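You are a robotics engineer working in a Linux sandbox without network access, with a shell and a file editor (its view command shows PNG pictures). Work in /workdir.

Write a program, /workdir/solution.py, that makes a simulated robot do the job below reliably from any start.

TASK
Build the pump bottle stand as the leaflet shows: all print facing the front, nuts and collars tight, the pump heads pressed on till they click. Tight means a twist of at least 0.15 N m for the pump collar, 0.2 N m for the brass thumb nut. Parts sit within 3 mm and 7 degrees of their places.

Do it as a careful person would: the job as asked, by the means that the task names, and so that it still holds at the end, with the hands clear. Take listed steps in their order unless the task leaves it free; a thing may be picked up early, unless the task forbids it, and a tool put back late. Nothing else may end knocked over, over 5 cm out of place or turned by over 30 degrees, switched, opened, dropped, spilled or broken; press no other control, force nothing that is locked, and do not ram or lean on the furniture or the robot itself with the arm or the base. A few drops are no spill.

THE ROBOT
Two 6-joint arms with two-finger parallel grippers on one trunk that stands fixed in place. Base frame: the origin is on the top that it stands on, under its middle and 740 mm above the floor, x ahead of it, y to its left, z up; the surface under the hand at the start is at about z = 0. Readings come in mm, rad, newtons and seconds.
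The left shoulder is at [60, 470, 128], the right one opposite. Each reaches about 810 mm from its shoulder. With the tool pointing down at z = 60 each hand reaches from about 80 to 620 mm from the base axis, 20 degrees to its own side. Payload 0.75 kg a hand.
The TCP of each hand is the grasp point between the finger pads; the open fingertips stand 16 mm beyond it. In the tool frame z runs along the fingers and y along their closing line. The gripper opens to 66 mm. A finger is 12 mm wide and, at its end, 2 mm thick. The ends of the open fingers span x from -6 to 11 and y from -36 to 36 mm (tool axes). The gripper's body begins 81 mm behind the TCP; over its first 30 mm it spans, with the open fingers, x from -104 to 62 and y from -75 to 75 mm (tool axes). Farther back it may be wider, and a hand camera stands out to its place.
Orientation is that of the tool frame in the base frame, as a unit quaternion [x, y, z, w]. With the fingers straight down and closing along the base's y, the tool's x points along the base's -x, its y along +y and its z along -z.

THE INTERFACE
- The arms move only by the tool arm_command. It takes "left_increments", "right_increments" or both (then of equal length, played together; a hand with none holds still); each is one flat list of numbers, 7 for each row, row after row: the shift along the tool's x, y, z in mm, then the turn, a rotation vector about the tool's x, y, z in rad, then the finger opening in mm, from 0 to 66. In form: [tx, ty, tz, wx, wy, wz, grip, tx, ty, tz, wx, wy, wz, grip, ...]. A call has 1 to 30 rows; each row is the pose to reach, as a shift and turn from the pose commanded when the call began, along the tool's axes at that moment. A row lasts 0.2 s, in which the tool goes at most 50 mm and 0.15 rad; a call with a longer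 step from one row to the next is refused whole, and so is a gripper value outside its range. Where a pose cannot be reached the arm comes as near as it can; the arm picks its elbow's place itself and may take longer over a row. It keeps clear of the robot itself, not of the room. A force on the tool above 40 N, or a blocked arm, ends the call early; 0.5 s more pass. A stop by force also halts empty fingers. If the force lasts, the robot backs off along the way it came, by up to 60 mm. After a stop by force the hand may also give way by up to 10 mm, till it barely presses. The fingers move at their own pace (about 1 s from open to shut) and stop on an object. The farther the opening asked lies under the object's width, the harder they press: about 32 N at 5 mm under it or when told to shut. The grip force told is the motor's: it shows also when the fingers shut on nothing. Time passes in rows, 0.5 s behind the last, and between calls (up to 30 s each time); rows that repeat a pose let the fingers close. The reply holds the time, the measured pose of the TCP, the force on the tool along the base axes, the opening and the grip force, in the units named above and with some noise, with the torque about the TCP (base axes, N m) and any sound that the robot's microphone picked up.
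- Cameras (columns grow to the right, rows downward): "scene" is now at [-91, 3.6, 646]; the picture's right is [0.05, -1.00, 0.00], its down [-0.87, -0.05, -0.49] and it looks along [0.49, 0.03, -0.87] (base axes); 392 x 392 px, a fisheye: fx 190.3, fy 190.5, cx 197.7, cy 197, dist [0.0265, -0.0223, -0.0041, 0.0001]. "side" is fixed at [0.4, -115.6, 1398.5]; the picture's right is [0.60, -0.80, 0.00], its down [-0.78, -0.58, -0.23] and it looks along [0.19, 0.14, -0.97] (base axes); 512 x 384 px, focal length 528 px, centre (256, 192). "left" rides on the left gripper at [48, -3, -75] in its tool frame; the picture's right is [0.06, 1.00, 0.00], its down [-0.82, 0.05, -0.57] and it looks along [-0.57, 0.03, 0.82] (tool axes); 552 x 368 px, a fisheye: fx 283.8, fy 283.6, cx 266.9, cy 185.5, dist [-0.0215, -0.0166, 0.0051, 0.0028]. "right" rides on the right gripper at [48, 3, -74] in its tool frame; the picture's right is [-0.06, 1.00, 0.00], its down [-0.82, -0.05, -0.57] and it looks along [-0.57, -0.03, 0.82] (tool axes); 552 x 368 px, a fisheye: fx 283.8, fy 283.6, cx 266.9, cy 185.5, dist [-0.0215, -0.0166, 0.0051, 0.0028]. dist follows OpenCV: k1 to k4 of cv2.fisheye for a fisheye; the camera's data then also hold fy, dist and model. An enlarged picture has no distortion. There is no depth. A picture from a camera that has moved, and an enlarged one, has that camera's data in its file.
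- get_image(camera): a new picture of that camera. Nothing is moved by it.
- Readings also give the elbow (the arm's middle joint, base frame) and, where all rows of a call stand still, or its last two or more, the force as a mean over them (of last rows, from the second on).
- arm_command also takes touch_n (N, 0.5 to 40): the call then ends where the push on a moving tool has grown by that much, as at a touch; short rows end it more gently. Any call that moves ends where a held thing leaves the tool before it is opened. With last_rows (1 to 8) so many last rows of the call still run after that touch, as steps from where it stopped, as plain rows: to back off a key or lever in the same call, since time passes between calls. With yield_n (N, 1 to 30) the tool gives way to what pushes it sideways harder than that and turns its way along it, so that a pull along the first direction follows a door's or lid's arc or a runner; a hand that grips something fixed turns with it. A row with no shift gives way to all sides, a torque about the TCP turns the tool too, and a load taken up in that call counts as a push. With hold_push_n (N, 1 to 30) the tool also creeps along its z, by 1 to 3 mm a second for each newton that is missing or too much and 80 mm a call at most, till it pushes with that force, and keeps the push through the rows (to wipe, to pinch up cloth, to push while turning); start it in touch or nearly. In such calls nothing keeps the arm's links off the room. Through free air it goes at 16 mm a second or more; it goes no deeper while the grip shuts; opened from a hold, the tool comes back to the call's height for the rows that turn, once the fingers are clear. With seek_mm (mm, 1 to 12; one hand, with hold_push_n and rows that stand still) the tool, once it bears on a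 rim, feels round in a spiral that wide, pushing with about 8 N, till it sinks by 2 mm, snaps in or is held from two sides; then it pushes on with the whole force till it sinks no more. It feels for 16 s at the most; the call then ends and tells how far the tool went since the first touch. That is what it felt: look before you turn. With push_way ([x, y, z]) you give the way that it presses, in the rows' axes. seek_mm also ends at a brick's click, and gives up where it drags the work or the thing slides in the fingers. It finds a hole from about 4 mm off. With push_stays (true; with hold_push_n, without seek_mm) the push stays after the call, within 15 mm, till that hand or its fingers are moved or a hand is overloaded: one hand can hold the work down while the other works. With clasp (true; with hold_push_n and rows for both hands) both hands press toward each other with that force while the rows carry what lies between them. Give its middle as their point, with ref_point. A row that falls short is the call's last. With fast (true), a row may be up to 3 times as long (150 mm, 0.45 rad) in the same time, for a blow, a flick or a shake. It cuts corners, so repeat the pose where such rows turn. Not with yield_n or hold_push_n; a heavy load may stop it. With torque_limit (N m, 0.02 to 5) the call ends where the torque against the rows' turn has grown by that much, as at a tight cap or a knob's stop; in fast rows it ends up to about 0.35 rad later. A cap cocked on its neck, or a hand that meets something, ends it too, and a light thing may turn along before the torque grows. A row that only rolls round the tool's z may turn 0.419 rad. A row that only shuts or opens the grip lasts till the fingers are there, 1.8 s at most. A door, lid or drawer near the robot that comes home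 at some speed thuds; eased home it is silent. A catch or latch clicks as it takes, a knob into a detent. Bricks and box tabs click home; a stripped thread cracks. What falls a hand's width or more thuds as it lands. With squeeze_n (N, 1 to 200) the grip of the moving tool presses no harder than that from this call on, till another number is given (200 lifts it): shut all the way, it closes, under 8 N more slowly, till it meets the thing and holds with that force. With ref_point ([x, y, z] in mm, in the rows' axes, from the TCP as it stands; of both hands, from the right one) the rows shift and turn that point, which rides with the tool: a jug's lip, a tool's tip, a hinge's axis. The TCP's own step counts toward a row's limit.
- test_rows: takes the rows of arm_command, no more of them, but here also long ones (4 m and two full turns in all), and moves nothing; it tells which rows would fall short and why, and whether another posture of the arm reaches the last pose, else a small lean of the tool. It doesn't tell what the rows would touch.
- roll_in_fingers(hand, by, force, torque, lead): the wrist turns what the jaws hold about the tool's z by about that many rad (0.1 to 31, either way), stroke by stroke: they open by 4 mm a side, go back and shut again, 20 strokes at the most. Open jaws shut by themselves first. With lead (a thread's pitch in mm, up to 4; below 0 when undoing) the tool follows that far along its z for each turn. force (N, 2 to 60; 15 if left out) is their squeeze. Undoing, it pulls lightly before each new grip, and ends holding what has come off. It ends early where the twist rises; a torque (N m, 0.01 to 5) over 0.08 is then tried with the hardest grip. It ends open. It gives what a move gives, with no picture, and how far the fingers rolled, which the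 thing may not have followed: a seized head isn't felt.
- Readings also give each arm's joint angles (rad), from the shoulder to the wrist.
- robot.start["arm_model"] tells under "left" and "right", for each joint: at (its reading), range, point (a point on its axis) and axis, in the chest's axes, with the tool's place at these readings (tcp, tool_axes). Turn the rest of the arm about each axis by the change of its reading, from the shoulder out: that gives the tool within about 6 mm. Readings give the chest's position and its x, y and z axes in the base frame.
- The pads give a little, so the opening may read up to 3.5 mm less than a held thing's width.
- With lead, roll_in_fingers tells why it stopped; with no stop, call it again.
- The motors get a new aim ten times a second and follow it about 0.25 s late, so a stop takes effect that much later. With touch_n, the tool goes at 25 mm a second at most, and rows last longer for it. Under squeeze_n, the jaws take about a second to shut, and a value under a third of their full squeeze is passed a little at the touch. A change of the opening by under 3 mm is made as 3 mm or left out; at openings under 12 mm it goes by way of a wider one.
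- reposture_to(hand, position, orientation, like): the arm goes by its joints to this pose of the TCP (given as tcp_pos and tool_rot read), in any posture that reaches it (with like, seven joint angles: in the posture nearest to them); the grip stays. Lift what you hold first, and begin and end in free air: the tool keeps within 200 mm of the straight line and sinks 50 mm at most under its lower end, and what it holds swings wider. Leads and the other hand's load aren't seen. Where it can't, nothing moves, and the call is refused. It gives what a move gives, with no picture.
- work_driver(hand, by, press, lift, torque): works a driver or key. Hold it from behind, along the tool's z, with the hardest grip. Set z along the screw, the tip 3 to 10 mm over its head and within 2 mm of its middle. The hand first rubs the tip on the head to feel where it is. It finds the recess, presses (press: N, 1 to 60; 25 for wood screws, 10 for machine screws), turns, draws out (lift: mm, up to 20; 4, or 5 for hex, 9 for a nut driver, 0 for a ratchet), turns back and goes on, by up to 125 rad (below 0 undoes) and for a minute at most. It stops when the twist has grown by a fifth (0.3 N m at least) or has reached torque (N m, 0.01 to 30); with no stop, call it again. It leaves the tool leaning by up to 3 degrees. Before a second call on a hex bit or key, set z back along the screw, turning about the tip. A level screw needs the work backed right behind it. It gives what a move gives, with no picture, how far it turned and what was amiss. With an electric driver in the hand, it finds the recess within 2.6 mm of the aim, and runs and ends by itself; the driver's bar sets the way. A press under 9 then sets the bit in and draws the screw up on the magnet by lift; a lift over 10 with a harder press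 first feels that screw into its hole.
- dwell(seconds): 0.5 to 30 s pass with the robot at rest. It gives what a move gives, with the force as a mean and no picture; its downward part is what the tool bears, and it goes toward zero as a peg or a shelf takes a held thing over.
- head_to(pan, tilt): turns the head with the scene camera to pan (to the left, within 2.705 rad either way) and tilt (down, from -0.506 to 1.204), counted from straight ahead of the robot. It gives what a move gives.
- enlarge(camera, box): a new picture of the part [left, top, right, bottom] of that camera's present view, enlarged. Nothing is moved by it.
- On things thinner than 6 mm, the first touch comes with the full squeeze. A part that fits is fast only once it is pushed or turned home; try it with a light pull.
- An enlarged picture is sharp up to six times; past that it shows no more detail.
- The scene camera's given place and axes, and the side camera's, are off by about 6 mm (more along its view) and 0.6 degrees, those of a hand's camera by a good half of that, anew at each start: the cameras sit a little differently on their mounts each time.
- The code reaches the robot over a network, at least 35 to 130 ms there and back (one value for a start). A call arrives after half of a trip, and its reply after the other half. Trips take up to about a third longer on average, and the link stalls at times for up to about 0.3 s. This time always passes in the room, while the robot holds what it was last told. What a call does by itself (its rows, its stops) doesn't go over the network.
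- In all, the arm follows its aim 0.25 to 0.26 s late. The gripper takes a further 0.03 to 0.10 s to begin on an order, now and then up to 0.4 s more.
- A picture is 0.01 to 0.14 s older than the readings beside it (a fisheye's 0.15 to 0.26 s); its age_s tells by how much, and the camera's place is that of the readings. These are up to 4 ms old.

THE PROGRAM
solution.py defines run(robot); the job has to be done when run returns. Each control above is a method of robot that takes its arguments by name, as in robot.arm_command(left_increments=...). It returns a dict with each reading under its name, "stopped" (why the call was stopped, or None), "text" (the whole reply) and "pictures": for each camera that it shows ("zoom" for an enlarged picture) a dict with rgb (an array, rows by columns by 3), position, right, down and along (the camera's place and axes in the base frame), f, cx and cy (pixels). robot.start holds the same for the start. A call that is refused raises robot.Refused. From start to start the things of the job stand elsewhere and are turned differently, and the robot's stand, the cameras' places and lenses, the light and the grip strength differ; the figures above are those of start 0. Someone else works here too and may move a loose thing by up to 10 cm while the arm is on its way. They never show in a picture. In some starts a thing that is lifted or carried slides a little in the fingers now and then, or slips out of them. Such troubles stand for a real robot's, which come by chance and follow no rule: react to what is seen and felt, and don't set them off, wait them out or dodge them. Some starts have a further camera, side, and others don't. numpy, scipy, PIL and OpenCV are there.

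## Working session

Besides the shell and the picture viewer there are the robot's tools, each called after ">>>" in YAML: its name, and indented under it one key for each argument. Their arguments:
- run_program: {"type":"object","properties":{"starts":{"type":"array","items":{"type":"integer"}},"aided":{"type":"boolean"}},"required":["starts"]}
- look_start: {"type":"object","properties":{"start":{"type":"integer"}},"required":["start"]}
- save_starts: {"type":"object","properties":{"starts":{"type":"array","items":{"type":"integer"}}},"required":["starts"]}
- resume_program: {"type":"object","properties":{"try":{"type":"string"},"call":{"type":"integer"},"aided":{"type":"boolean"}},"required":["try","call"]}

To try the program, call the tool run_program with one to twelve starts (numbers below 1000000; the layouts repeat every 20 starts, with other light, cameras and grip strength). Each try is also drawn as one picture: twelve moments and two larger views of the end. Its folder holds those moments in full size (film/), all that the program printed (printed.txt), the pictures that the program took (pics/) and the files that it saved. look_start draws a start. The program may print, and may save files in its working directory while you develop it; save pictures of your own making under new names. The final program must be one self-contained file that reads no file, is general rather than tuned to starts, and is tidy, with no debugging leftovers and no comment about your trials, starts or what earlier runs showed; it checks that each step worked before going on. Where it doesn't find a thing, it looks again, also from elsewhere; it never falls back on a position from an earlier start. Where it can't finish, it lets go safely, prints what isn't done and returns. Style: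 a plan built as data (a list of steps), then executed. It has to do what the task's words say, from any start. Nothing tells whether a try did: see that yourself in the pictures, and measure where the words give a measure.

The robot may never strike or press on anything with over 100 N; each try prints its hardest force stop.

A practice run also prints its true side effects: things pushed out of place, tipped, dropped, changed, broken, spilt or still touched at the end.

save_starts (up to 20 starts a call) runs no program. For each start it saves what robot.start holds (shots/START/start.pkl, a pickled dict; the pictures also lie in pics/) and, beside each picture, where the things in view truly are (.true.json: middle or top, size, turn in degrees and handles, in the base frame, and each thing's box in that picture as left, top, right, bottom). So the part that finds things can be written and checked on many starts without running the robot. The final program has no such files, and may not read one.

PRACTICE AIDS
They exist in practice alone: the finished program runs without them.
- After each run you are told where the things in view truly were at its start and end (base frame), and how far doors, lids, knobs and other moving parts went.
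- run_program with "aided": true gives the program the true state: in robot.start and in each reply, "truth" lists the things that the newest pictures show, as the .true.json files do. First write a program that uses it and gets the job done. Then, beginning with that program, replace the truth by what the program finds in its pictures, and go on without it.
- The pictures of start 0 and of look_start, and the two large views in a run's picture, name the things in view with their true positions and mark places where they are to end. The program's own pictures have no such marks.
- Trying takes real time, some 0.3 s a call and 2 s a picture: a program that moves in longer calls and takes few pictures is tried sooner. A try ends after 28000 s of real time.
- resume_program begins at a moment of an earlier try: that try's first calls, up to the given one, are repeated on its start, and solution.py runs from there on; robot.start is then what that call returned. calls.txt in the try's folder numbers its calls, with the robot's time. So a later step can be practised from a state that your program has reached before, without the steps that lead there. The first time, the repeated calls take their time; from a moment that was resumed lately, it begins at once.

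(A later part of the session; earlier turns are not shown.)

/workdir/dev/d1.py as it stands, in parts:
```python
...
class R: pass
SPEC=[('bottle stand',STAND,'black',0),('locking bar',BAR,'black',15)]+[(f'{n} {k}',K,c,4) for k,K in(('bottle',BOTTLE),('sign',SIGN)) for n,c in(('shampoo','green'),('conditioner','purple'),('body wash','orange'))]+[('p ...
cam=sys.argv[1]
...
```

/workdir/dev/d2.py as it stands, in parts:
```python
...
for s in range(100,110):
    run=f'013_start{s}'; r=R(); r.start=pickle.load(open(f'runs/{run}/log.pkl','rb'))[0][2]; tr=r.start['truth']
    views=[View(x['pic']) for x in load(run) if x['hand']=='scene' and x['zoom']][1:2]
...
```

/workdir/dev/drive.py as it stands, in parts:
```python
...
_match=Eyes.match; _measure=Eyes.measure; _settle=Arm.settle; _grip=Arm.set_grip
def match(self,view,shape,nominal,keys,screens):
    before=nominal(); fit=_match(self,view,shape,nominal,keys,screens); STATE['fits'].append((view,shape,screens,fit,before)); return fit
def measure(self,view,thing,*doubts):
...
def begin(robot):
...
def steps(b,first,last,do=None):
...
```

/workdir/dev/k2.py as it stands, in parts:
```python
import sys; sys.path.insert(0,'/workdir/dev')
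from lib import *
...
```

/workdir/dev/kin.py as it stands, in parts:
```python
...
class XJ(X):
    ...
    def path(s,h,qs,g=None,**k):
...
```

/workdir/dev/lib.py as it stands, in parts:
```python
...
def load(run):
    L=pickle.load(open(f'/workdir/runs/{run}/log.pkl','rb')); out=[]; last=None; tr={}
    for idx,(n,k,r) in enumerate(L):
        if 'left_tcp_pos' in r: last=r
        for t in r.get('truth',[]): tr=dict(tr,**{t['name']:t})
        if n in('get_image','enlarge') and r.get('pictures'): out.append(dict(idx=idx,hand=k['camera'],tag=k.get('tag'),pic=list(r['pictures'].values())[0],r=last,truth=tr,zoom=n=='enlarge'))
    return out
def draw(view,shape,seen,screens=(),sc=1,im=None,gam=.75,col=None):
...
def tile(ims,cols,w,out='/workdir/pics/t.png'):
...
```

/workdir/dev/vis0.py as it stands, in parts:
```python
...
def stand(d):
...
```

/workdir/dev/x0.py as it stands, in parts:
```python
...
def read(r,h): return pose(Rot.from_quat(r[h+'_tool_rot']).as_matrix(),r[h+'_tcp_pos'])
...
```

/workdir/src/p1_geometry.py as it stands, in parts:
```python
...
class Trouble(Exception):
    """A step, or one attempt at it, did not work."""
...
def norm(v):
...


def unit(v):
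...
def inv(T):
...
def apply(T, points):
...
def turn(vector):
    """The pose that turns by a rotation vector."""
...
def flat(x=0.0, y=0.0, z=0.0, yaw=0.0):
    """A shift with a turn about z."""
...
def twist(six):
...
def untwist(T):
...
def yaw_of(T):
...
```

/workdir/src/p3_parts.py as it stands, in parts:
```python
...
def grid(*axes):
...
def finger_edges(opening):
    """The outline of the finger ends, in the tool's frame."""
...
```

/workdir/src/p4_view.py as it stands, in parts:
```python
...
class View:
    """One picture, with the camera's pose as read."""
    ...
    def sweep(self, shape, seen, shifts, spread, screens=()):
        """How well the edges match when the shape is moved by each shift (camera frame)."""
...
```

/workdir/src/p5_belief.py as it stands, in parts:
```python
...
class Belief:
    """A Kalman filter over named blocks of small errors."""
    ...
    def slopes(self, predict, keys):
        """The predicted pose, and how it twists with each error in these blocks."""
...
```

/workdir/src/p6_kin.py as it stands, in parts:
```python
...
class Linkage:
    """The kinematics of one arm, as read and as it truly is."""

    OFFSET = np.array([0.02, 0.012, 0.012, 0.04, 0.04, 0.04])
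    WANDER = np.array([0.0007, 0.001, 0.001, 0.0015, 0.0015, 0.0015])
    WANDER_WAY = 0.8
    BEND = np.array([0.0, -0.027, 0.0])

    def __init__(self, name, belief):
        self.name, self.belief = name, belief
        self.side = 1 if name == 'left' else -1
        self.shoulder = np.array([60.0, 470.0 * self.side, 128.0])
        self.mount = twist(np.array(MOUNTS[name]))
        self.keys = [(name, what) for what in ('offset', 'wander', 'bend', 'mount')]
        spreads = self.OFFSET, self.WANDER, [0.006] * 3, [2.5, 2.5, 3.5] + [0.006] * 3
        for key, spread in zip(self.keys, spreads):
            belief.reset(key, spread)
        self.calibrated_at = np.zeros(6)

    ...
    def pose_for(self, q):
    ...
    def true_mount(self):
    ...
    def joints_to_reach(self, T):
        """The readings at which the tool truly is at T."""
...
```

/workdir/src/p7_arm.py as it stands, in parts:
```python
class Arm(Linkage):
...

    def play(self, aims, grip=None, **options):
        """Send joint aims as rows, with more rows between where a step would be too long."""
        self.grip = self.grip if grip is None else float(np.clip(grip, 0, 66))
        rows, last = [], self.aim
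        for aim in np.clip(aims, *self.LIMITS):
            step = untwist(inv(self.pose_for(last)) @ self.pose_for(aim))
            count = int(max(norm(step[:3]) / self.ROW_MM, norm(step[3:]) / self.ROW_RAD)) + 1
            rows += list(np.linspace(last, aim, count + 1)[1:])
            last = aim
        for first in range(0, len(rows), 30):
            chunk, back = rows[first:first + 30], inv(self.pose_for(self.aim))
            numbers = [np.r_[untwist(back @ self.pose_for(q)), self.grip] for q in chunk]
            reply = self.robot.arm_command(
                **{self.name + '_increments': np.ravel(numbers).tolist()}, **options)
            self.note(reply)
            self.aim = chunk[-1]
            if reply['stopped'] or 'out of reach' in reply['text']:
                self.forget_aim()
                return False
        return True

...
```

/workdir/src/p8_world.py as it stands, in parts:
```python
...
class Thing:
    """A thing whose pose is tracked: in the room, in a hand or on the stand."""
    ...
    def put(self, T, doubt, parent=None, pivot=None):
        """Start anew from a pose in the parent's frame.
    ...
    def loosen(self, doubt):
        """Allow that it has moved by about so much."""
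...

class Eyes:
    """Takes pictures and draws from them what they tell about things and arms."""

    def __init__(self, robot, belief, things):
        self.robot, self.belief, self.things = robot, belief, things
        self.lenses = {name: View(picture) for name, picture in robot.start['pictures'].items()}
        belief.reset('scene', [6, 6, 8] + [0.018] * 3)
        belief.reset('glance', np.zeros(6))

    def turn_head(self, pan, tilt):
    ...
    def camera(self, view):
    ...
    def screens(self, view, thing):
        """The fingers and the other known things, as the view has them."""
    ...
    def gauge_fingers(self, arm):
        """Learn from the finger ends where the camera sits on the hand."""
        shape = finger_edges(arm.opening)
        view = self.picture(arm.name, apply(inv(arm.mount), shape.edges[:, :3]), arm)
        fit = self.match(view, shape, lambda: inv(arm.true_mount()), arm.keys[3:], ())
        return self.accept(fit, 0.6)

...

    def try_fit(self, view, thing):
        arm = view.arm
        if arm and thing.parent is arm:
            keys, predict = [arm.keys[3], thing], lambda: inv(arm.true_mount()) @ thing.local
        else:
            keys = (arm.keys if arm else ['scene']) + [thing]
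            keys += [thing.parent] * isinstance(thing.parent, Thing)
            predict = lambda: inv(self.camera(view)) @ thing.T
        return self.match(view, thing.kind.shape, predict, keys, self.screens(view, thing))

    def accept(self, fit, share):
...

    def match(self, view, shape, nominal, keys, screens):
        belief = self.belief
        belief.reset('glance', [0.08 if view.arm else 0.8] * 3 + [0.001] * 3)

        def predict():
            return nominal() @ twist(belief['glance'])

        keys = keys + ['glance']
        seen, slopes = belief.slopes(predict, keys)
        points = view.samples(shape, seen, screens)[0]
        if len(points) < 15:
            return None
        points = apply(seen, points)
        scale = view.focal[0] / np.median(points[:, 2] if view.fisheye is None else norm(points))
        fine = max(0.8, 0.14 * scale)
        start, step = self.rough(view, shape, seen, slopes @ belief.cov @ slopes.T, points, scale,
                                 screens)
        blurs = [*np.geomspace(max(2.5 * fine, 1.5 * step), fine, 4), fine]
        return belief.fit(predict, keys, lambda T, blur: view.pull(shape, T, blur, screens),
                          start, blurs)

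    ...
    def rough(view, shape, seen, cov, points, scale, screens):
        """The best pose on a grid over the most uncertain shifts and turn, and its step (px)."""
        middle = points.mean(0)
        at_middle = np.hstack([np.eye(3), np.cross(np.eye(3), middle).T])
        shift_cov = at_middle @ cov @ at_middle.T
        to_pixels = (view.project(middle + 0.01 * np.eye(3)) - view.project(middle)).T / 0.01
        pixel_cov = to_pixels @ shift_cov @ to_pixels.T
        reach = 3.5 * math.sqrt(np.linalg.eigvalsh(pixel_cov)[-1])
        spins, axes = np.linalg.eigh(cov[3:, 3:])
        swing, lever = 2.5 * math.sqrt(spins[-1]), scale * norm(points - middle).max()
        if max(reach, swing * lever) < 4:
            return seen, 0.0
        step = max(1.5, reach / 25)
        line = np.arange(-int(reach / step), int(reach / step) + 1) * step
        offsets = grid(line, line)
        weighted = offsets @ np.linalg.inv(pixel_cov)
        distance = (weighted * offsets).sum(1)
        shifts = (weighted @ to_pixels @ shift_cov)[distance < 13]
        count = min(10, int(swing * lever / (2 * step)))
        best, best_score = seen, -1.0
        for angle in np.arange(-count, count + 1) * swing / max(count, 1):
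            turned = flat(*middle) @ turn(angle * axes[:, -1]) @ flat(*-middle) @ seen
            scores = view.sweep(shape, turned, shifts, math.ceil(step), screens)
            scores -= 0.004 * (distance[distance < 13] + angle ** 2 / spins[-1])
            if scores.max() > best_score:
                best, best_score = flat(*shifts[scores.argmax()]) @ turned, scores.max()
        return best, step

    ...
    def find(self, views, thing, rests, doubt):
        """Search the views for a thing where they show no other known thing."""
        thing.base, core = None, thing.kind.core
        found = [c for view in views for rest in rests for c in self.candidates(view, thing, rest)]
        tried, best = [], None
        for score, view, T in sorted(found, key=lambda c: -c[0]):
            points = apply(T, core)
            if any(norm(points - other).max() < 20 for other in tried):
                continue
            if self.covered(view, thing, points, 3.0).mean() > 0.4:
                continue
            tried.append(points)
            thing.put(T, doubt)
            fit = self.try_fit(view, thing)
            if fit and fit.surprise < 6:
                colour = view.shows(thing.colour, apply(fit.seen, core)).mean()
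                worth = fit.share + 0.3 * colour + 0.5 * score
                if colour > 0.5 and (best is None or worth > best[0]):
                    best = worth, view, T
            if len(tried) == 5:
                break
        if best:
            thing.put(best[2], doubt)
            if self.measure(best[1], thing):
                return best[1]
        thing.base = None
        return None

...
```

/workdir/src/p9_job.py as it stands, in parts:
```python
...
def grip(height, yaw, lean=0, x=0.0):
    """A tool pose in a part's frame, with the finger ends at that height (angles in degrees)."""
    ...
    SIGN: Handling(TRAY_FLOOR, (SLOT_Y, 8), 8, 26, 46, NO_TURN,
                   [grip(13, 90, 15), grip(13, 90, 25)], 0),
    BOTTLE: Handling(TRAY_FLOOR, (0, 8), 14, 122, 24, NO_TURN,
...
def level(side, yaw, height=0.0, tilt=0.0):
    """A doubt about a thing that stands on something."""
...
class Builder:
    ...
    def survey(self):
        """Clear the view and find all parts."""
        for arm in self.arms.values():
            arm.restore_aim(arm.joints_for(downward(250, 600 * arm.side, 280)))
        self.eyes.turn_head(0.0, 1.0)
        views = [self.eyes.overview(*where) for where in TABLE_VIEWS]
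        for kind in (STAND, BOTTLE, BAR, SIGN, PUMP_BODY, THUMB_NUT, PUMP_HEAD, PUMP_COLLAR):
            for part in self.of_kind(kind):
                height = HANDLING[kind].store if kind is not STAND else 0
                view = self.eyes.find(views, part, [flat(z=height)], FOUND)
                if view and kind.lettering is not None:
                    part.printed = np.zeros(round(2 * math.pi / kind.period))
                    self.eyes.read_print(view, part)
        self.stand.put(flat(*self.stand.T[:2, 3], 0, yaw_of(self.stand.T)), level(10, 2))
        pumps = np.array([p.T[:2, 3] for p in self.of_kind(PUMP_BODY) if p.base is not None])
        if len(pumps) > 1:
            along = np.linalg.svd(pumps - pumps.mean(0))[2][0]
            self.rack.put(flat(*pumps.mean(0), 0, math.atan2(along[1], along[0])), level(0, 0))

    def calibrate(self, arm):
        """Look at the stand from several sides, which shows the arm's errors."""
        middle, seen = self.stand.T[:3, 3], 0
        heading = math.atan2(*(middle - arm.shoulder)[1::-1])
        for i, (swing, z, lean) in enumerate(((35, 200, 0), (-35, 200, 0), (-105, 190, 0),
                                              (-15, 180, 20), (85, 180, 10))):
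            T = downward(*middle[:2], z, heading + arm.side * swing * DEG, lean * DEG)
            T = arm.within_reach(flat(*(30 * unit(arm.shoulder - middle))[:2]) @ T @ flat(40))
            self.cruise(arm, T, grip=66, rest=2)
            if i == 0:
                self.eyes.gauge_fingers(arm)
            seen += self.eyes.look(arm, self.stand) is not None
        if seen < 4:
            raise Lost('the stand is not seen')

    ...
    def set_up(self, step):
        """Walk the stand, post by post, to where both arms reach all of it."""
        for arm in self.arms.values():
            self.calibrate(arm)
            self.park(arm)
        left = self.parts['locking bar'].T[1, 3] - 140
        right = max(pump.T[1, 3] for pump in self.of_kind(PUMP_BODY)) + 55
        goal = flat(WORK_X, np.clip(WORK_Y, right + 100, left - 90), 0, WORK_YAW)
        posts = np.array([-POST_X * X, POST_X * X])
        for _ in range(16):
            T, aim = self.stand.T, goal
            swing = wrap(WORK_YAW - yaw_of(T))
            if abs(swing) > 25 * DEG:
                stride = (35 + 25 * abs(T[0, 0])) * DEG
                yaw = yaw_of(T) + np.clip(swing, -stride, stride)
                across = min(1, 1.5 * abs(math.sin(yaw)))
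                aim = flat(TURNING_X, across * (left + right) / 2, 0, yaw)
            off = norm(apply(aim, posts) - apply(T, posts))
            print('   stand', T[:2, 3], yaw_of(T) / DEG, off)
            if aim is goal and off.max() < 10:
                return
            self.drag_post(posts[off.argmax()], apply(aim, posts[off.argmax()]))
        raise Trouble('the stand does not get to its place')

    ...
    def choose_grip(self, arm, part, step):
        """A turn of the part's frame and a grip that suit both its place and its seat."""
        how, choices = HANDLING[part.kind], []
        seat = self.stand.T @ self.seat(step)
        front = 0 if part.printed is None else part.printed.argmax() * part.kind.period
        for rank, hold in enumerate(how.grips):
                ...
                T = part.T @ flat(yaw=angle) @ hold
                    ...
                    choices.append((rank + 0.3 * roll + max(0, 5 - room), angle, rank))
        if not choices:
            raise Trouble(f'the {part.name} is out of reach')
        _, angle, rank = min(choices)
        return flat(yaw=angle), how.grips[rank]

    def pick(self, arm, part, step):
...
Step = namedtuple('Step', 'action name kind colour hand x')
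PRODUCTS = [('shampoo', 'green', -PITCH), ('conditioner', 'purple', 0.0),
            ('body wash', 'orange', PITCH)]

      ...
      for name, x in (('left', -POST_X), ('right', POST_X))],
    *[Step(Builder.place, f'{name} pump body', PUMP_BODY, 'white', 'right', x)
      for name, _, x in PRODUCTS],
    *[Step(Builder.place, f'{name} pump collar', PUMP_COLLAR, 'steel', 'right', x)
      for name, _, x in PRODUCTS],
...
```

```bash
cd /workdir; cat > dev/d3.py <<'EOF'
"""scene camera error: fit with things held at their true poses; compare with the free survey"""
import sys; sys.path.insert(0,'/workdir/dev')
from lib import *
class R: pass
SPEC=[('bottle stand',STAND,'black',0)]+[(f'{n} {k}',K,c,4) for k,K in(('bottle',BOTTLE),('sign',SIGN)) for n,c in(('shampoo','green'),('conditioner','purple'),('body wash','orange'))]+[('locking bar',BAR,'black',15)]+[('pump body',PUMP_BODY,'white',106)]*3+[('pump collar',PUMP_COLLAR,'steel',4)]*3
for s in map(int,sys.argv[1:]):
    run=f'013_start{s}'; r=R(); r.start=pickle.load(open(f'runs/{run}/log.pkl','rb'))[0][2]; tr=r.start['truth']
    views=[View(x['pic']) for x in load(run) if x['hand']=='scene' and x['zoom']][:3]
    B=Belief(); things=[]; E=Eyes(r,B,things); pairs=[]
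    for n,K,c,z in SPEC:
        t=Thing(n,K,B,c); things.append(t); v=E.find(views,t,[flat(z=z)],FOUND)
        cands=[x for x in tr if x['name']==n]
        if v and cands: pairs.append((t,min(cands,key=lambda x:norm(np.array(x['centre'][:2])-t.T[:2,3]))))
    err=np.array([t.T[:2,3]-x['centre'][:2] for t,x in pairs]); i=B.blocks[pairs[1][0]]; sc=B.blocks['scene']
    print(s,'scene',B['scene'][:3].round(1),(B['scene'][3:]/DEG).round(2),'sd',np.sqrt(np.diag(B.cov)[sc[:3]]).round(1),(np.sqrt(np.diag(B.cov)[sc[3:]])/DEG).round(2),'| err stand',err[0].round(),'bottle',err[1].round(),'sign',err[4].round(),'pump',err[8].round(),'sd bottle',np.sqrt(np.diag(B.cov)[i[:2]]).round(1))
    # truth fit
    from scipy.optimize import least_squares
    C0=views[0].T; C=E.camera(views[0]); P=np.array([apply(t.T,[0,0,h]) for t,x in pairs for h in (0,)]); Q=np.array([[*x['centre'][:2],t.T[2,3]] for t,x in pairs])
    rays=unit(apply(inv(C),P))
    f=lambda p:np.r_[np.ravel(unit(apply(inv(C0@twist(p)),Q))-rays)/.001,p[:3]/15,p[3:]/.05]
    o=least_squares(f,np.zeros(6),x_scale=[1,1,1,.002,.002,.002]); print('      true',o.x[:3].round(1),(o.x[3:]/DEG).round(2),'res',np.abs(o.fun[:-6]).max().round(1))
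EOF
(python3 dev/d3.py 100 101 102 103 104 > /tmp/a.txt &  python3 dev/d3.py 105 106 107 108 109 > /tmp/b.txt; wait); cat /tmp/a.txt /tmp/b.txt
```

```text
100 scene [2.8 2.2 4.4] [-0.06 -0.25  0.33] sd [1.8 1.6 1. ] [0.11 0.12 0.13] | err stand [-3.  0.] bottle [-3. -1.] sign [-2.  0.] pump [-2. -1.] sd bottle [1.4 1.2]
      true [4.5 4.1 6.7] [ 0.27 -0.39  0.27] res 0.9
101 scene [-1.7  1.5 -1.3] [0.09 0.   0.82] sd [1.9 1.7 1. ] [0.12 0.12 0.13] | err stand [-3. -8.] bottle [  1. -10.] sign [ 2. -5.] pump [ -7. -10.] sd bottle [1.3 1.4]
      true [-1.8  3.7  1.1] [ 0.55 -0.55 -0.05] res 1.0
102 scene [ 5.7 -6.1 -6.2] [-0.6  -0.54 -0.66] sd [1.9 1.7 1. ] [0.12 0.12 0.13] | err stand [9. 3.] bottle [4. 4.] sign [2. 0.] pump [13.  5.] sd bottle [1.5 1.2]
      true [  1.  -13.5 -11.4] [-1.62  0.02  0.22] res 2.1
103 scene [ 5.   2.6 -2.5] [ 0.1  -0.33  0.21] sd [1.8 1.6 0.9] [0.11 0.12 0.13] | err stand [-0. -4.] bottle [ 3. -6.] sign [ 3. -3.] pump [-2. -5.] sd bottle [1.4 1.2]
      true [ 5.6  6.4 -2.6] [ 0.38 -0.71 -0.28] res 0.7
104 scene [1.5 0.  5.7] [-0.1  -0.32  0.75] sd [1.9 1.7 0.9] [0.12 0.12 0.13] | err stand [ 3. -3.] bottle [ 3. -5.] sign [ 1. -6.] pump [ 3. -5.] sd bottle [1.4 1.2]
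      true [ 2.7 -8.6  3.6] [-0.92 -0.7   0.66] res 2.2
105 scene [-1.   3.9  3. ] [0.06 0.03 0.28] sd [1.8 1.6 0.9] [0.12 0.12 0.13] | err stand [-10.   0.] bottle [-8. -2.] sign [-8.  1.] pump [-13.  -1.] sd bottle [1.5 1.2]
      true [  6.5 -10.2   7.4] [-0.31 -0.52 -0.21] res 2.7
106 scene [-0.5  0.5 -6.8] [0.06 0.09 0.12] sd [1.9 1.7 1. ] [0.12 0.12 0.13] | err stand [-4. -3.] bottle [-3. -3.] sign [-2. -3.] pump [-3. -2.] sd bottle [1.4 1.2]
      true [-3.1  3.6 -5.5] [0.48 0.1  0.02] res 0.7
107 scene [-2.1 -0.8  2.2] [-0.18  0.07 -0.28] sd [1.9 1.7 0.9] [0.12 0.12 0.13] | err stand [7. 9.] bottle [5. 9.] sign [2. 6.] pump [ 8. 10.] sd bottle [1.4 1.2]
      true [  5.  -13.6  -3.8] [-1.55  0.22  0.17] res 2.5
108 scene [-1.5  7.7 -8.8] [0.51 0.11 0.77] sd [1.9 1.7 1. ] [0.12 0.12 0.13] | err stand [-20.   1.] bottle [-17.  -0.] sign [-15.   2.] pump [-22.   0.] sd bottle [1.5 1.2]
      true [  7.  -10.7   0.8] [ 0.37 -0.41  0.29] res 2.8
109 scene [-8.1 -1.7  4.8] [-0.38  0.52 -0.25] sd [1.9 1.6 1. ] [0.11 0.12 0.13] | err stand [-6. 12.] bottle [-5. 11.] sign [-5. 12.] pump [-6. 11.] sd bottle [1.4 1.2]
      true [  8.1 -12.5   6.8] [-0.78  0.2  -0.47] res 2.0
```

```bash
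cd /workdir; ls runs/019_start108/pics | head -20 | tr '\n' ' '; cat runs/019_start108/pics/$(ls runs/019_start108/pics | grep json | sed -n 5p) | tr -d ' \n' | cut -c1-500; sed -n 1,12p runs/019_start108/calls.txt | tr '\n' ';'
```

```text
000_left.json 000_left.png 000_right.json 000_right.png 000_scene.json 000_scene.png 000_side.json 000_side.png 005_scene.json 005_scene.png 006_zoom.json 006_zoom.png 007_zoom.json 007_zoom.png 008_zoom.json 008_zoom.png 011_left.json 011_left.png 012_left.json 012_left.png {"position":[-87.3,0.1,649.8],"right":[0.0009,-1.0,0.0],"down":[-0.8422,-0.0008,-0.5392],"along":[0.5392,0.0005,-0.8422],"f":190.3,"cx":197.7,"cy":197.0,"fy":190.5,"dist":[0.0265,-0.0223,-0.0041,0.0001],"model":"fisheye","age_s":0.189}
1 2.3 s reposture_to;2 4.7 s reposture_to;3 5.9 s head_to;4 6.0 s get_image;5 6.1 s enlarge;6 6.2 s enlarge;7 6.2 s enlarge;8 42.0 s arm_command;9 42.1 s get_image;10 42.2 s get_image;11 46.2 s arm_command;12 46.3 s get_image;
```

```bash
cd /workdir; cat > dev/g1.py <<'EOF'
import sys; sys.path.insert(0,'/workdir/dev')
from lib import *
import json
def pic(f):
    p=json.load(open(f[:-4]+'.json')); p['rgb']=cv2.imread(f)[:,:,::-1].copy(); return p
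class R: start={'pictures':{}}
ims=[]
for run,names in (('019_start108',['011_left','012_left','014_left','025_right']),('022_start108',None),('022_start105',None)):
    fs=[f'runs/{run}/pics/{n}.png' for n in names] if names else [[f for f in sorted(glob.glob(f'runs/{run}/pics/*_{h}.png')) if '000_' not in f][0] for h in('left','right')]
    for f in fs:
        if not os.path.exists(f): continue
        hand=f[:-4].split('_')[-1]; B=Belief(); L=Linkage(hand,B); L.q=np.zeros(6); L.opening=65.9; E=Eyes(R,B,[]); v=View(pic(f),L); S=finger_edges(65.9)
        fit=E.match(v,S,lambda:inv(L.true_mount()),L.keys[3:],()); E.accept(fit,0); i=B.blocks[L.keys[3]]
        print(f,round(fit.share,2),round(fit.surprise,1),B[L.keys[3]][:3].round(1),(B[L.keys[3]][3:]*1e3).round(),'sd',np.sqrt(np.diag(B.cov)[i[:3]]).round(2)); ims.append(draw(v,S,fit.seen))
tile(ims[:4],2,552)
EOF
python3 dev/g1.py
```

```text
runs/019_start108/pics/011_left.png 0.75 3.3 [ 2.2  6.4 -2. ] [ 1.  0. 11.] sd [0.54 0.33 0.27]
runs/019_start108/pics/012_left.png 0.77 3.3 [ 2.1  6.4 -1.9] [ 1.  1. 11.] sd [0.54 0.32 0.26]
runs/019_start108/pics/014_left.png 0.72 2.2 [0.7 4.7 2.6] [-1.  1.  4.] sd [0.55 0.34 0.52]
runs/022_start108/pics/011_left.png 0.75 2.0 [0.5 4.3 3.5] [-1.  1.  3.] sd [0.54 0.32 0.43]
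runs/022_start108/pics/107_right.png 0.97 2.1 [ 3.8 -3.2  1.7] [1. 1. 2.] sd [0.5 0.3 0.2]
runs/022_start105/pics/011_left.png 0.99 1.1 [0.1 2.  1.5] [ 0.  3. -2.] sd [0.49 0.29 0.2 ]
runs/022_start105/pics/107_right.png 0.99 2.2 [-2.1 -2.7  5. ] [-1. -4.  3.] sd [0.48 0.27 0.18]
```

View /workdir/pics/t.png

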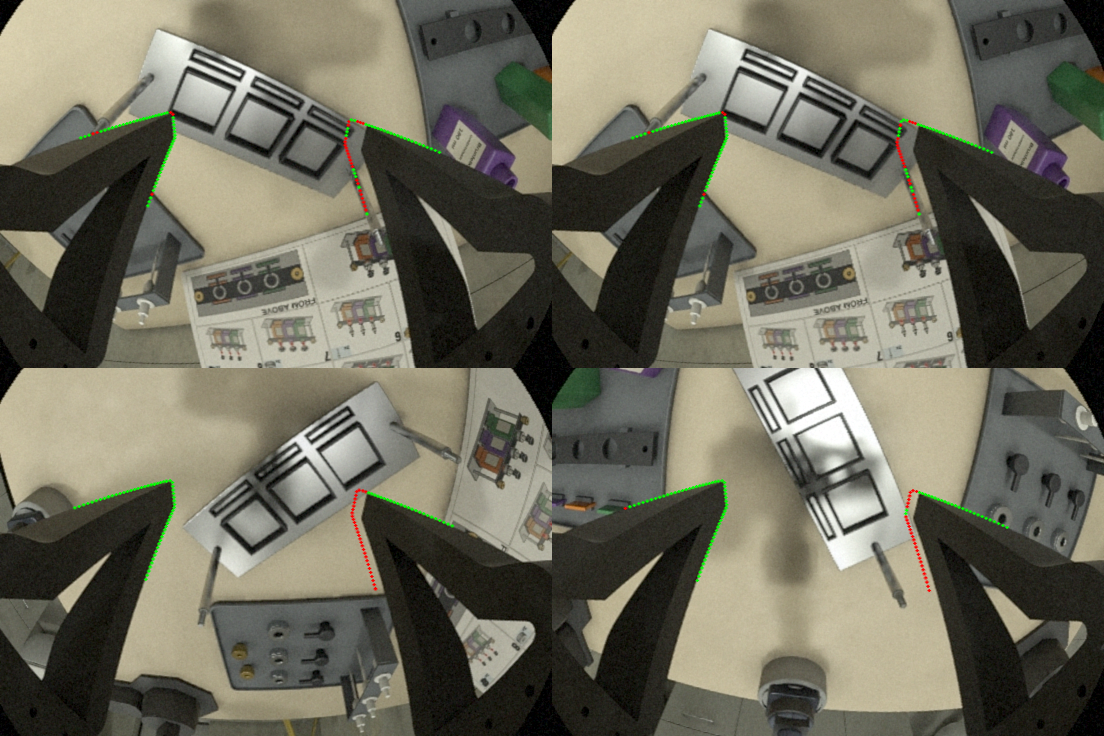

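```bash
cd /workdir; python3 - <<'EOF'
import re
def sub(f,a,b):
    s=open(f).read(); assert s.count(a)==1,(f,a,s.count(a)); open(f,'w').write(s.replace(a,b))
W='src/p8_world.py'
sub(W,'''        count = min(10, int(swing * lever / (2 * step)))
        best, best_score = seen, -1.0
        for angle in np.arange(-count, count + 1) * swing / max(count, 1):
            turned = flat(*middle) @ turn(angle * axes[:, -1]) @ flat(*-middle) @ seen
            scores = view.sweep(shape, turned, shifts, math.ceil(step), screens)
            scores -= 0.004 * (distance[distance < 13] + angle ** 2 / spins[-1])
''','''        best, best_score = seen, -1.0
        for spin, dive in grid(*(stages(size / step) for size in (swing, zoom))):
            turned = (flat(*middle + dive * depth * ray) @ turn(spin * spread * axes[:, -1])
                      @ flat(*-middle) @ seen)
            scores = view.sweep(shape, turned, shifts, math.ceil(step), screens)
            scores -= 0.004 * (distance[distance < 13] + spin ** 2 + dive ** 2)
''')
sub(W,'''        swing, lever = 2.5 * math.sqrt(spins[-1]), scale * norm(points - middle).max()
        if max(reach, swing * lever) < 4:
''','''        spread, lever, ray = math.sqrt(spins[-1]), scale * norm(points - middle).max(), unit(middle)
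        depth = (ray @ np.linalg.solve(shift_cov, ray)) ** -0.5
        swing, zoom = lever * spread, lever * depth / norm(middle)
        if max(reach, 2.5 * swing, 2.5 * zoom) < 4:
''')
sub(W,'over the most uncertain shifts and turn,','over the uncertain shifts and the least known turn,')
sub(W,'''class Eyes:
''','''def stages(size):
    """Multiples of a standard deviation to try, where one of them makes so many search steps."""
    count = min(10, int(1.25 * size))
    return np.arange(-count, count + 1) * 2.5 / max(count, 1)


class Eyes:
''')
sub(W,'def try_fit(self, view, thing):','def try_fit(self, view, thing, search=True):')
sub(W,'predict, keys, self.screens(view, thing))','predict, keys, self.screens(view, thing), search)')
sub(W,'def match(self, view, shape, nominal, keys, screens):','def match(self, view, shape, nominal, keys, screens, search=True):')
sub(W,'''        start, step = self.rough(view, shape, seen, slopes @ belief.cov @ slopes.T, points, scale,
                                 screens)
''','''        start, step = seen, 0.0
        if search:
            cov = slopes @ belief.cov @ slopes.T
            start, step = self.rough(view, shape, seen, cov, points, scale, screens)
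''')
sub(W,'best = worth, view, T','best = worth, view, thing.pivot @ twist(fit.mean[self.belief.blocks[thing]]), fit.seen')
sub(W,'''            thing.put(best[2], doubt)
            if self.measure(best[1], thing):
                return best[1]
''','''            _, view, T, seen = best
            middle = apply(self.camera(view) @ seen, core.mean(0))
            eye, height = self.camera(view)[:3, 3], apply(T, core.mean(0))[2]
            middle += (middle - eye) * (height - middle[2]) / (middle - eye)[2]
            thing.put(flat(*middle - apply(T, core.mean(0))) @ T, doubt)
            thing.loosen(level(60, 20))
            if self.accept(self.try_fit(view, thing, search=False), 0.55):
                return view
''')
sub(W,"return self.accept(fit, 0.6)","return self.accept(fit, 0.88)")
sub('src/p6_kin.py','[2.5, 2.5, 3.5] + [0.006] * 3','[3, 3, 4.5] + [0.006] * 3')
sub('src/p6_kin.py','[0.0007, 0.001, 0.001, 0.0015, 0.0015, 0.0015]','[0.001, 0.0015, 0.0015, 0.002, 0.002, 0.002]')
sub('src/p6_kin.py','[0.02, 0.012, 0.012, 0.04, 0.04, 0.04]','[0.022, 0.015, 0.015, 0.045, 0.04, 0.04]')
sub('src/p6_kin.py','[0.0, -0.027, 0.0]','[0.0, -0.018, 0.0]')
sub('src/p6_kin.py','[0.006] * 3, [3','[0.009] * 3, [3')
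sub(W,"[6, 6, 8] + [0.018] * 3","[7, 7, 9] + [0.014] * 3")
sub('dev/drive.py','def match(self,view,shape,nominal,keys,screens):\n    before=nominal(); fit=_match(self,view,shape,nominal,keys,screens);','def match(self,view,shape,nominal,keys,screens,*a):\n    before=nominal(); fit=_match(self,view,shape,nominal,keys,screens,*a);')
EOF
python3 dev/g1.py; (python3 dev/d3.py 100 101 102 103 104 > /tmp/a.txt &  python3 dev/d3.py 105 106 107 108 109 > /tmp/b.txt; wait); cat /tmp/a.txt /tmp/b.txt | grep -v true
```

```text
runs/019_start108/pics/011_left.png 0.96 2.1 [-0.8  2.8  7.8] [-2.  1. -4.] sd [0.45 0.26 0.18]
runs/019_start108/pics/012_left.png 0.97 2.1 [-0.8  2.8  7.8] [-2.  1. -4.] sd [0.45 0.26 0.18]
runs/019_start108/pics/014_left.png 1.0 2.1 [-0.8  2.7  7.8] [-2.  1. -4.] sd [0.45 0.26 0.18]
runs/022_start108/pics/011_left.png 0.98 2.1 [-0.8  2.7  7.8] [-2.  1. -4.] sd [0.44 0.27 0.18]
runs/022_start108/pics/107_right.png 0.97 1.8 [ 3.9 -3.2  1.7] [1. 0. 2.] sd [0.5 0.3 0.2]
runs/022_start105/pics/011_left.png 0.99 1.0 [0.1 2.  1.5] [ 0.  3. -2.] sd [0.49 0.29 0.2 ]
runs/022_start105/pics/107_right.png 0.99 1.8 [-2.1 -2.7  5. ] [-1. -4.  3.] sd [0.48 0.27 0.19]
100 scene [0.2 1.7 4.1] [-0.06 -0.31  0.18] sd [6.5 5.7 3.8] [0.11 0.4  0.62] | err stand [-3.  3.] bottle [-4.  3.] sign [-3.  3.] pump [-1.  3.] sd bottle [8.2 8.2]
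101 scene [ 0.1 -0.2 -1. ] [ 0.07 -0.33  0.19] sd [6.5 5.7 3.8] [0.12 0.4  0.62] | err stand [-2. -5.] bottle [-3. -6.] sign [-0. -4.] pump [-3. -6.] sd bottle [7.6 9.2]
102 scene [ 0.2 -3.1 -8.9] [-0.64 -0.06  0.  ] sd [6.5 5.7 3.8] [0.12 0.4  0.62] | err stand [3. 2.] bottle [3. 2.] sign [1. 1.] pump [5. 2.] sd bottle [7.4 8.6]
103 scene [ 0.2 -0.1 -1.1] [ 0.11 -0.33  0.18] sd [6.5 5.7 3.8] [0.12 0.4  0.62] | err stand [3. 1.] bottle [ 6. -1.] sign [6. 2.] pump [ 2. -1.] sd bottle [8.1 8.4]
104 scene [0.2 1.9 4.2] [-0.09 -0.56  0.35] sd [6.5 5.7 3.8] [0.12 0.4  0.62] | err stand [0. 1.] bottle [-1.  1.] sign [-3. -2.] pump [3. 0.] sd bottle [8.1 8.6]
105 scene [0.2 1.9 3.7] [ 0.04 -0.08  0.03] sd [6.5 5.7 3.8] [0.12 0.4  0.62] | err stand [-8.  1.] bottle [-7. -2.] sign [-7.  1.] pump [-9. -1.] sd bottle [7.3 9.2]
106 scene [-0.  -1.9 -5.6] [ 0.09  0.03 -0.04] sd [6.5 5.7 3.8] [0.12 0.4  0.62] | err stand [-0. -3.] bottle [-1. -3.] sign [ 0. -2.] pump [ 1. -2.] sd bottle [8.1 8.5]
107 scene [0.1 0.6 0.6] [-0.2   0.18 -0.14] sd [6.5 5.7 3.8] [0.12 0.4  0.62] | err stand [5. 6.] bottle [4. 5.] sign [1. 3.] pump [6. 6.] sd bottle [8.2 8.4]
108 scene [-0.1 -0.5 -2.6] [ 0.65 -0.24  0.14] sd [6.5 5.7 3.8] [0.12 0.4  0.62] | err stand [-8.  4.] bottle [-9.  4.] sign [-11.   1.] pump [-6.  4.] sd bottle [7.2 9.1]
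109 scene [-0.2  0.9  2.5] [-0.43  0.53 -0.37] sd [6.5 5.7 3.8] [0.12 0.4  0.62] | err stand [-10.   4.] bottle [-10.   3.] sign [-9.  4.] pump [-9.  3.] sd bottle [8.1 8.5]
```

```bash
cd /workdir; cat > dev/sub.py <<'EOF'
def sub(f,a,b):
    f={'1':'src/p1_geometry.py','2':'src/p2_shape.py','3':'src/p3_parts.py','4':'src/p4_view.py','5':'src/p5_belief.py','6':'src/p6_kin.py','7':'src/p7_arm.py','8':'src/p8_world.py','9':'src/p9_job.py'}.get(str(f),f)
    s=open('/workdir/'+f).read(); assert s.count(a)==1,(f,a,s.count(a)); open('/workdir/'+f,'w').write(s.replace(a,b))
EOF
PYTHONPATH=dev python3 - <<'EOF'
from sub import sub
sub(8,'def try_fit(self, view, thing, search=True):','def try_fit(self, view, thing, start=None):')
sub(8,'self.screens(view, thing), search)','self.screens(view, thing), start)')
sub(8,'keys, screens, search=True):','keys, screens, start=None):')
sub(8,'''        start, step = seen, 0.0
        if search:
''','''        step = 0.0
        if start is None:
''')
sub(8,'best = worth, view, thing.pivot @ twist(fit.mean[self.belief.blocks[thing]]), fit.seen','best = worth, view, T, fit.seen')
s=open('src/p8_world.py').read(); a=s.index('            middle = apply(self.camera(view) @ seen'); b=s.index('            thing.loosen(level(60, 20))')
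open('src/p8_world.py','w').write(s[:a]+'            thing.put(T, doubt)\n'+s[b:])
sub(8,'self.try_fit(view, thing, search=False)','self.try_fit(view, thing, seen)')
sub(7,'''    def play(self''','''    def meets_robot(self, T):
        """Whether the robot's own body is in the way at T, or a little nearer to the shoulder."""
        T = flat(*2 * unit((self.shoulder - T[:3, 3])[:2])) @ T
        q = self.joints_to_reach(T)
        row = np.r_[untwist(inv(self.pose_for(self.aim)) @ self.pose_for(q)), 60]
        text = self.robot.test_rows(**{self.name + '_increments': row.tolist()})['text']
        return 'no clear posture' in text

    def play(self''')
sub(9,"[grip(13, 90, 15), grip(13, 90, 25)]","[grip(13, 90, 15), grip(15, 90, 8) @ flat(-4), grip(17, 90) @ flat(-6)]")
sub(9,'''        if not choices:
            raise Trouble(f'the {part.name} is out of reach')
        _, angle, rank = min(choices)
        return flat(yaw=angle), how.grips[rank]
''','''        for _, angle, rank in sorted(choices):
            if not arm.meets_robot(part.T @ flat(yaw=angle) @ how.grips[rank]):
                return flat(yaw=angle), how.grips[rank]
        raise Trouble(f'the {part.name} is out of reach')
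''')
sub(9,"        self.stand.put(flat(*self.stand.T[:2, 3], 0, yaw_of(self.stand.T)), level(10, 2))\n","")
sub(9,'''            if i == 0:
                self.eyes.gauge_fingers(arm)
''','''            gauged = gauged or self.eyes.gauge_fingers(arm)
''')
sub(9,"middle, seen = self.stand.T[:3, 3], 0","middle, seen, gauged = self.stand.T[:3, 3], 0, False")
EOF
cat > solution.py <<'EOF'
import sys; sys.path.insert(0,'/workdir/dev')
from drive import *
def run(robot):
    b=begin(robot); steps(b,0,8)
EOF
```

```text
(no output)
```

>>> run_program:
  starts: [108,103]

```text
start 108: the program ran to its end; ended at 540 s after 250 calls; force stops 0; side effects: stand bar is still touched; picture: runs/023_start108/film.png
truly, at the start (base frame, mm): bottle stand middle [331.0, 15.0, 62.0], turned -143.0 degrees; shampoo bottle middle [388.0, 331.0, 65.0], turned 111.0 degrees; shampoo sign middle [231.0, 257.0, 17.0], turned -89.0 degrees; pump body middle [440.0, -200.0, 72.0], turned -90.0 degrees; conditioner bottle middle [417.0, 225.0, 65.0], turned -33.0 degrees; conditioner sign middle [230.0, 397.0, 17.0], turned -89.0 degrees; pump body middle [440.0, -270.0, 72.0], turned -90.0 degrees; body wash bottle middle [405.0, 413.0, 65.0], turned -89.0 degrees; body wash sign middle [231.0, 327.0, 17.0], turned -89.0 degrees; pump body middle [440.0, -340.0, 72.0], turned -90.0 degrees; locking bar middle [306.0, 328.0, 18.0], turned -89.0 degrees; pump collar middle [305.0, -200.0, 13.0], turned -90.0 degrees; pump head middle [364.0, -200.0, 17.0], turned -90.0 degrees; pump collar middle [305.0, -270.0, 13.0], turned -90.0 degrees; pump head middle [364.0, -270.0, 17.0], turned -90.0 degrees; pump collar middle [305.0, -340.0, 13.0], turned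 -90.0 degrees
truly, at the end (base frame, mm): bottle stand middle [236.0, 8.0, 62.0], turned 161.0 degrees; shampoo bottle middle [295.0, -11.0, 69.0], turned 161.0 degrees; shampoo sign middle [307.0, 24.0, 21.0], turned 161.0 degrees; pump body middle [440.0, -200.0, 72.0], turned -90.0 degrees; conditioner bottle middle [236.0, 8.0, 69.0], turned 161.0 degrees; conditioner sign middle [248.0, 44.0, 21.0], turned 161.0 degrees; pump body middle [440.0, -270.0, 72.0], turned -90.0 degrees; body wash bottle middle [178.0, 27.0, 69.0], turned 161.0 degrees; body wash sign middle [190.0, 64.0, 21.0], turned 162.0 degrees; pump body middle [440.0, -340.0, 72.0], turned -90.0 degrees; locking bar middle [235.0, 8.0, 152.0], turned -19.0 degrees; pump collar middle [305.0, -200.0, 13.0], turned -90.0 degrees; pump head middle [364.0, -200.0, 17.0], turned -90.0 degrees; pump collar middle [305.0, -270.0, 13.0], turned -90.0 degrees; pump head middle [364.0, -270.0, 17.0], turned -90.0 degrees; pump collar middle [305.0, -340.0, 13.0], turned -90.0 degrees

start 103: the program ran to its end; ended at 550 s after 300 calls; force stops 0; side effects: stand bar is still touched; picture: runs/023_start103/film.png
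truly, at the start (base frame, mm): bottle stand middle [258.0, 15.0, 62.0], turned -86.0 degrees; shampoo bottle middle [383.0, 330.0, 65.0], turned -91.0 degrees; shampoo sign middle [207.0, 263.0, 17.0], turned -91.0 degrees; pump body middle [390.0, -200.0, 72.0], turned -90.0 degrees; conditioner bottle middle [382.0, 246.0, 65.0], turned -91.0 degrees; conditioner sign middle [209.0, 403.0, 17.0], turned -91.0 degrees; pump body middle [390.0, -270.0, 72.0], turned -90.0 degrees; body wash bottle middle [385.0, 414.0, 65.0], turned -91.0 degrees; body wash sign middle [208.0, 333.0, 17.0], turned -91.0 degrees; pump body middle [390.0, -340.0, 72.0], turned -90.0 degrees; locking bar middle [283.0, 332.0, 18.0], turned -91.0 degrees; pump collar middle [255.0, -200.0, 13.0], turned -90.0 degrees; pump head middle [314.0, -200.0, 17.0], turned -90.0 degrees; pump collar middle [255.0, -270.0, 13.0], turned -90.0 degrees; pump head middle [314.0, -270.0, 17.0], turned -90.0 degrees; pump collar middle [255.0, -340.0, 13.0], turned -90.0 degrees
truly, at the end (base frame, mm): bottle stand middle [249.0, 14.0, 62.0], turned 158.0 degrees; shampoo bottle middle [306.0, -8.0, 69.0], turned 158.0 degrees; shampoo sign middle [320.0, 27.0, 21.0], turned 158.0 degrees; pump body middle [390.0, -200.0, 72.0], turned -90.0 degrees; conditioner bottle middle [249.0, 13.0, 69.0], turned 158.0 degrees; conditioner sign middle [262.0, 49.0, 21.0], turned 159.0 degrees; pump body middle [390.0, -270.0, 72.0], turned -90.0 degrees; body wash bottle middle [190.0, 37.0, 69.0], turned 158.0 degrees; body wash sign middle [205.0, 72.0, 21.0], turned 158.0 degrees; pump body middle [390.0, -340.0, 72.0], turned -90.0 degrees; locking bar middle [249.0, 15.0, 152.0], turned -22.0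 degrees; pump collar middle [255.0, -200.0, 13.0], turned -90.0 degrees; pump head middle [314.0, -200.0, 17.0], turned -90.0 degrees; pump collar middle [255.0, -270.0, 13.0], turned -90.0 degrees; pump head middle [314.0, -270.0, 17.0], turned -90.0 degrees; pump collar middle [255.0, -340.0, 13.0], turned -90.0 degrees
```

```bash
cd /workdir; grep -E "^==|!!|FAIL|gap|seated|reach|stopped" runs/023_start103/log.txt | cut -c1-200; sed -n '/== 7/,$p' runs/023_start103/log.txt | cut -c1-150;  sed -n '/== 7/,$p' runs/023_start108/log.txt | cut -c1-150; grep -E "FAIL|reach|stopped" runs/023_start108/log.txt | cut -c1-200
```

```text
== 0 stand call 7 t=6
== 1 shampoo sign call 92 t=218
   gap 0 5.657412680049205 [-1.46  2.57  5.66]
   gap 1 0.7942518205400191 [-0.06 -0.07  0.79]
   seated True [-0.05 -0.56  0.94] 1.0512040322419849 0.06020812294398251
== 2 conditioner sign call 120 t=262
   gap 0 6.045206819548056 [-1.07  1.05  6.05]
   gap 1 5.804992368950668 [-1.01  0.59  5.8 ]
   gap 2 6.31860951718863 [-1.18  0.99  6.32]
   gap 3 6.172668598658671 [-1.11  0.54  6.17]
   gap 4 0.24398818271125577 [0.32 0.39 0.24]
   seated True [ 0.23 -0.94 -0.17] 3.0988541275337136 0.07366599474155276
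== 3 body wash sign call 164 t=313
   gap 0 5.041801499753383 [-0.43  2.22  5.04]
   gap 1 5.6299699143800765 [-1.36  2.6   5.63]
   gap 2 -0.6478505396209258 [-0.01  1.34 -0.65]
   seated True [-0.03 -0.73  0.01] 0.5737752959336974 -0.058986525876218
== 4 shampoo bottle call 201 t=359
   gap 0 1.120935902076539 [-0.47 -0.67  1.12]
   seated True [-0.53 -0.57  1.23] 0.1394952830593391 0.06243244328692912
== 5 conditioner bottle call 226 t=415
   gap 0 0.03565292408707421 [-0.89  0.08  0.04]
   seated True [-0.46 -1.18  0.07] 0.44458724516461434 0.15409131967037984
== 6 body wash bottle call 254 t=476
   gap 0 0.5219583971367001 [0.59 1.68 0.52]
   seated True [-0.14 -0.27  0.92] 0.47899888419064096 0.099493354614733
== 7 locking bar call 287 t=522
!! Lost('the stand is not seen') [('place', 330), ('put_in', 302), ('see_seat', 292)]
== 7 locking bar call 287 t=522
   [290] see locking bar: ok 0.95 s0.7 d=[ 0.3  0.3 -0.4] [ 0.1 -0.  -0.2]
   [292] see locking bar: ok 0.91 s0.9 d=[-0.3  0.2 -0.1] [ 0.  -0.1 -0.1]
   [292] settle True 0 calls miss [-0.3  0.9  0.4] -> [-0.3  0.9  0.4] 0.4deg strain 0.8
   [293] settle True 0 calls miss [-0.4  1.2  0. ] -> [-0.4  1.2  0. ] 0.3deg strain 0.9
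   [294] grip 0 -> 36.9 force 31.2
   [296] see locking bar (held): ok 0.96 s0.4 d=[-0.2 -0.  -0.3] [ 0.2 -0.1 -0. ]
   [299] see locking bar (held): ok 0.87/0.87/0.87/0.87 s0.4 d=[ 0.1 -0.  -0. ] [-0.2  0.1 -0. ]
   [300] see stand: hidden
   [300] see shampoo bottle: hidden
   [300] see conditioner bottle: hidden
   [300] see body wash bottle: hidden
!! Lost('the stand is not seen') [('place', 330), ('put_in', 302), ('see_seat', 292)]
== 7 locking bar call 236 t=511
   [240] see locking bar: ok 0.94 s2.0 d=[-1.1  2.6 -0.8] [0.2 0.  0.1]
   [242] see locking bar: ok 0.87/0.87 s0.9 d=[ 0.  -0.2 -0.2] [ 0.  -0.1 -0.1]
   [242] settle True 0 calls miss [ 0.2  0.2 -0.9] -> [ 0.2  0.2 -0.9] 0.4deg strain 0.8
   [243] settle True 0 calls miss [ 0.3 -0.1  0.3] -> [ 0.3 -0.1  0.3] 0.2deg strain 0.3
   [244] grip 0 -> 36.9 force 26.2
   [246] see locking bar (held): ok 0.95 s0.6 d=[-0.7 -0.  -0.1] [ 0.2 -0.1  0.2]
   [249] see locking bar (held): ok 0.69/0.68/0.67/0.67 s0.5 d=[-0.2 -0.  -0. ] [-0. -0.  0.]
   [250] see stand: hidden
   [250] see shampoo bottle: hidden
   [250] see conditioner bottle: hidden
   [250] see body wash bottle: hidden
!! Lost('the stand is not seen') [('place', 330), ('put_in', 302), ('see_seat', 292)]
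```

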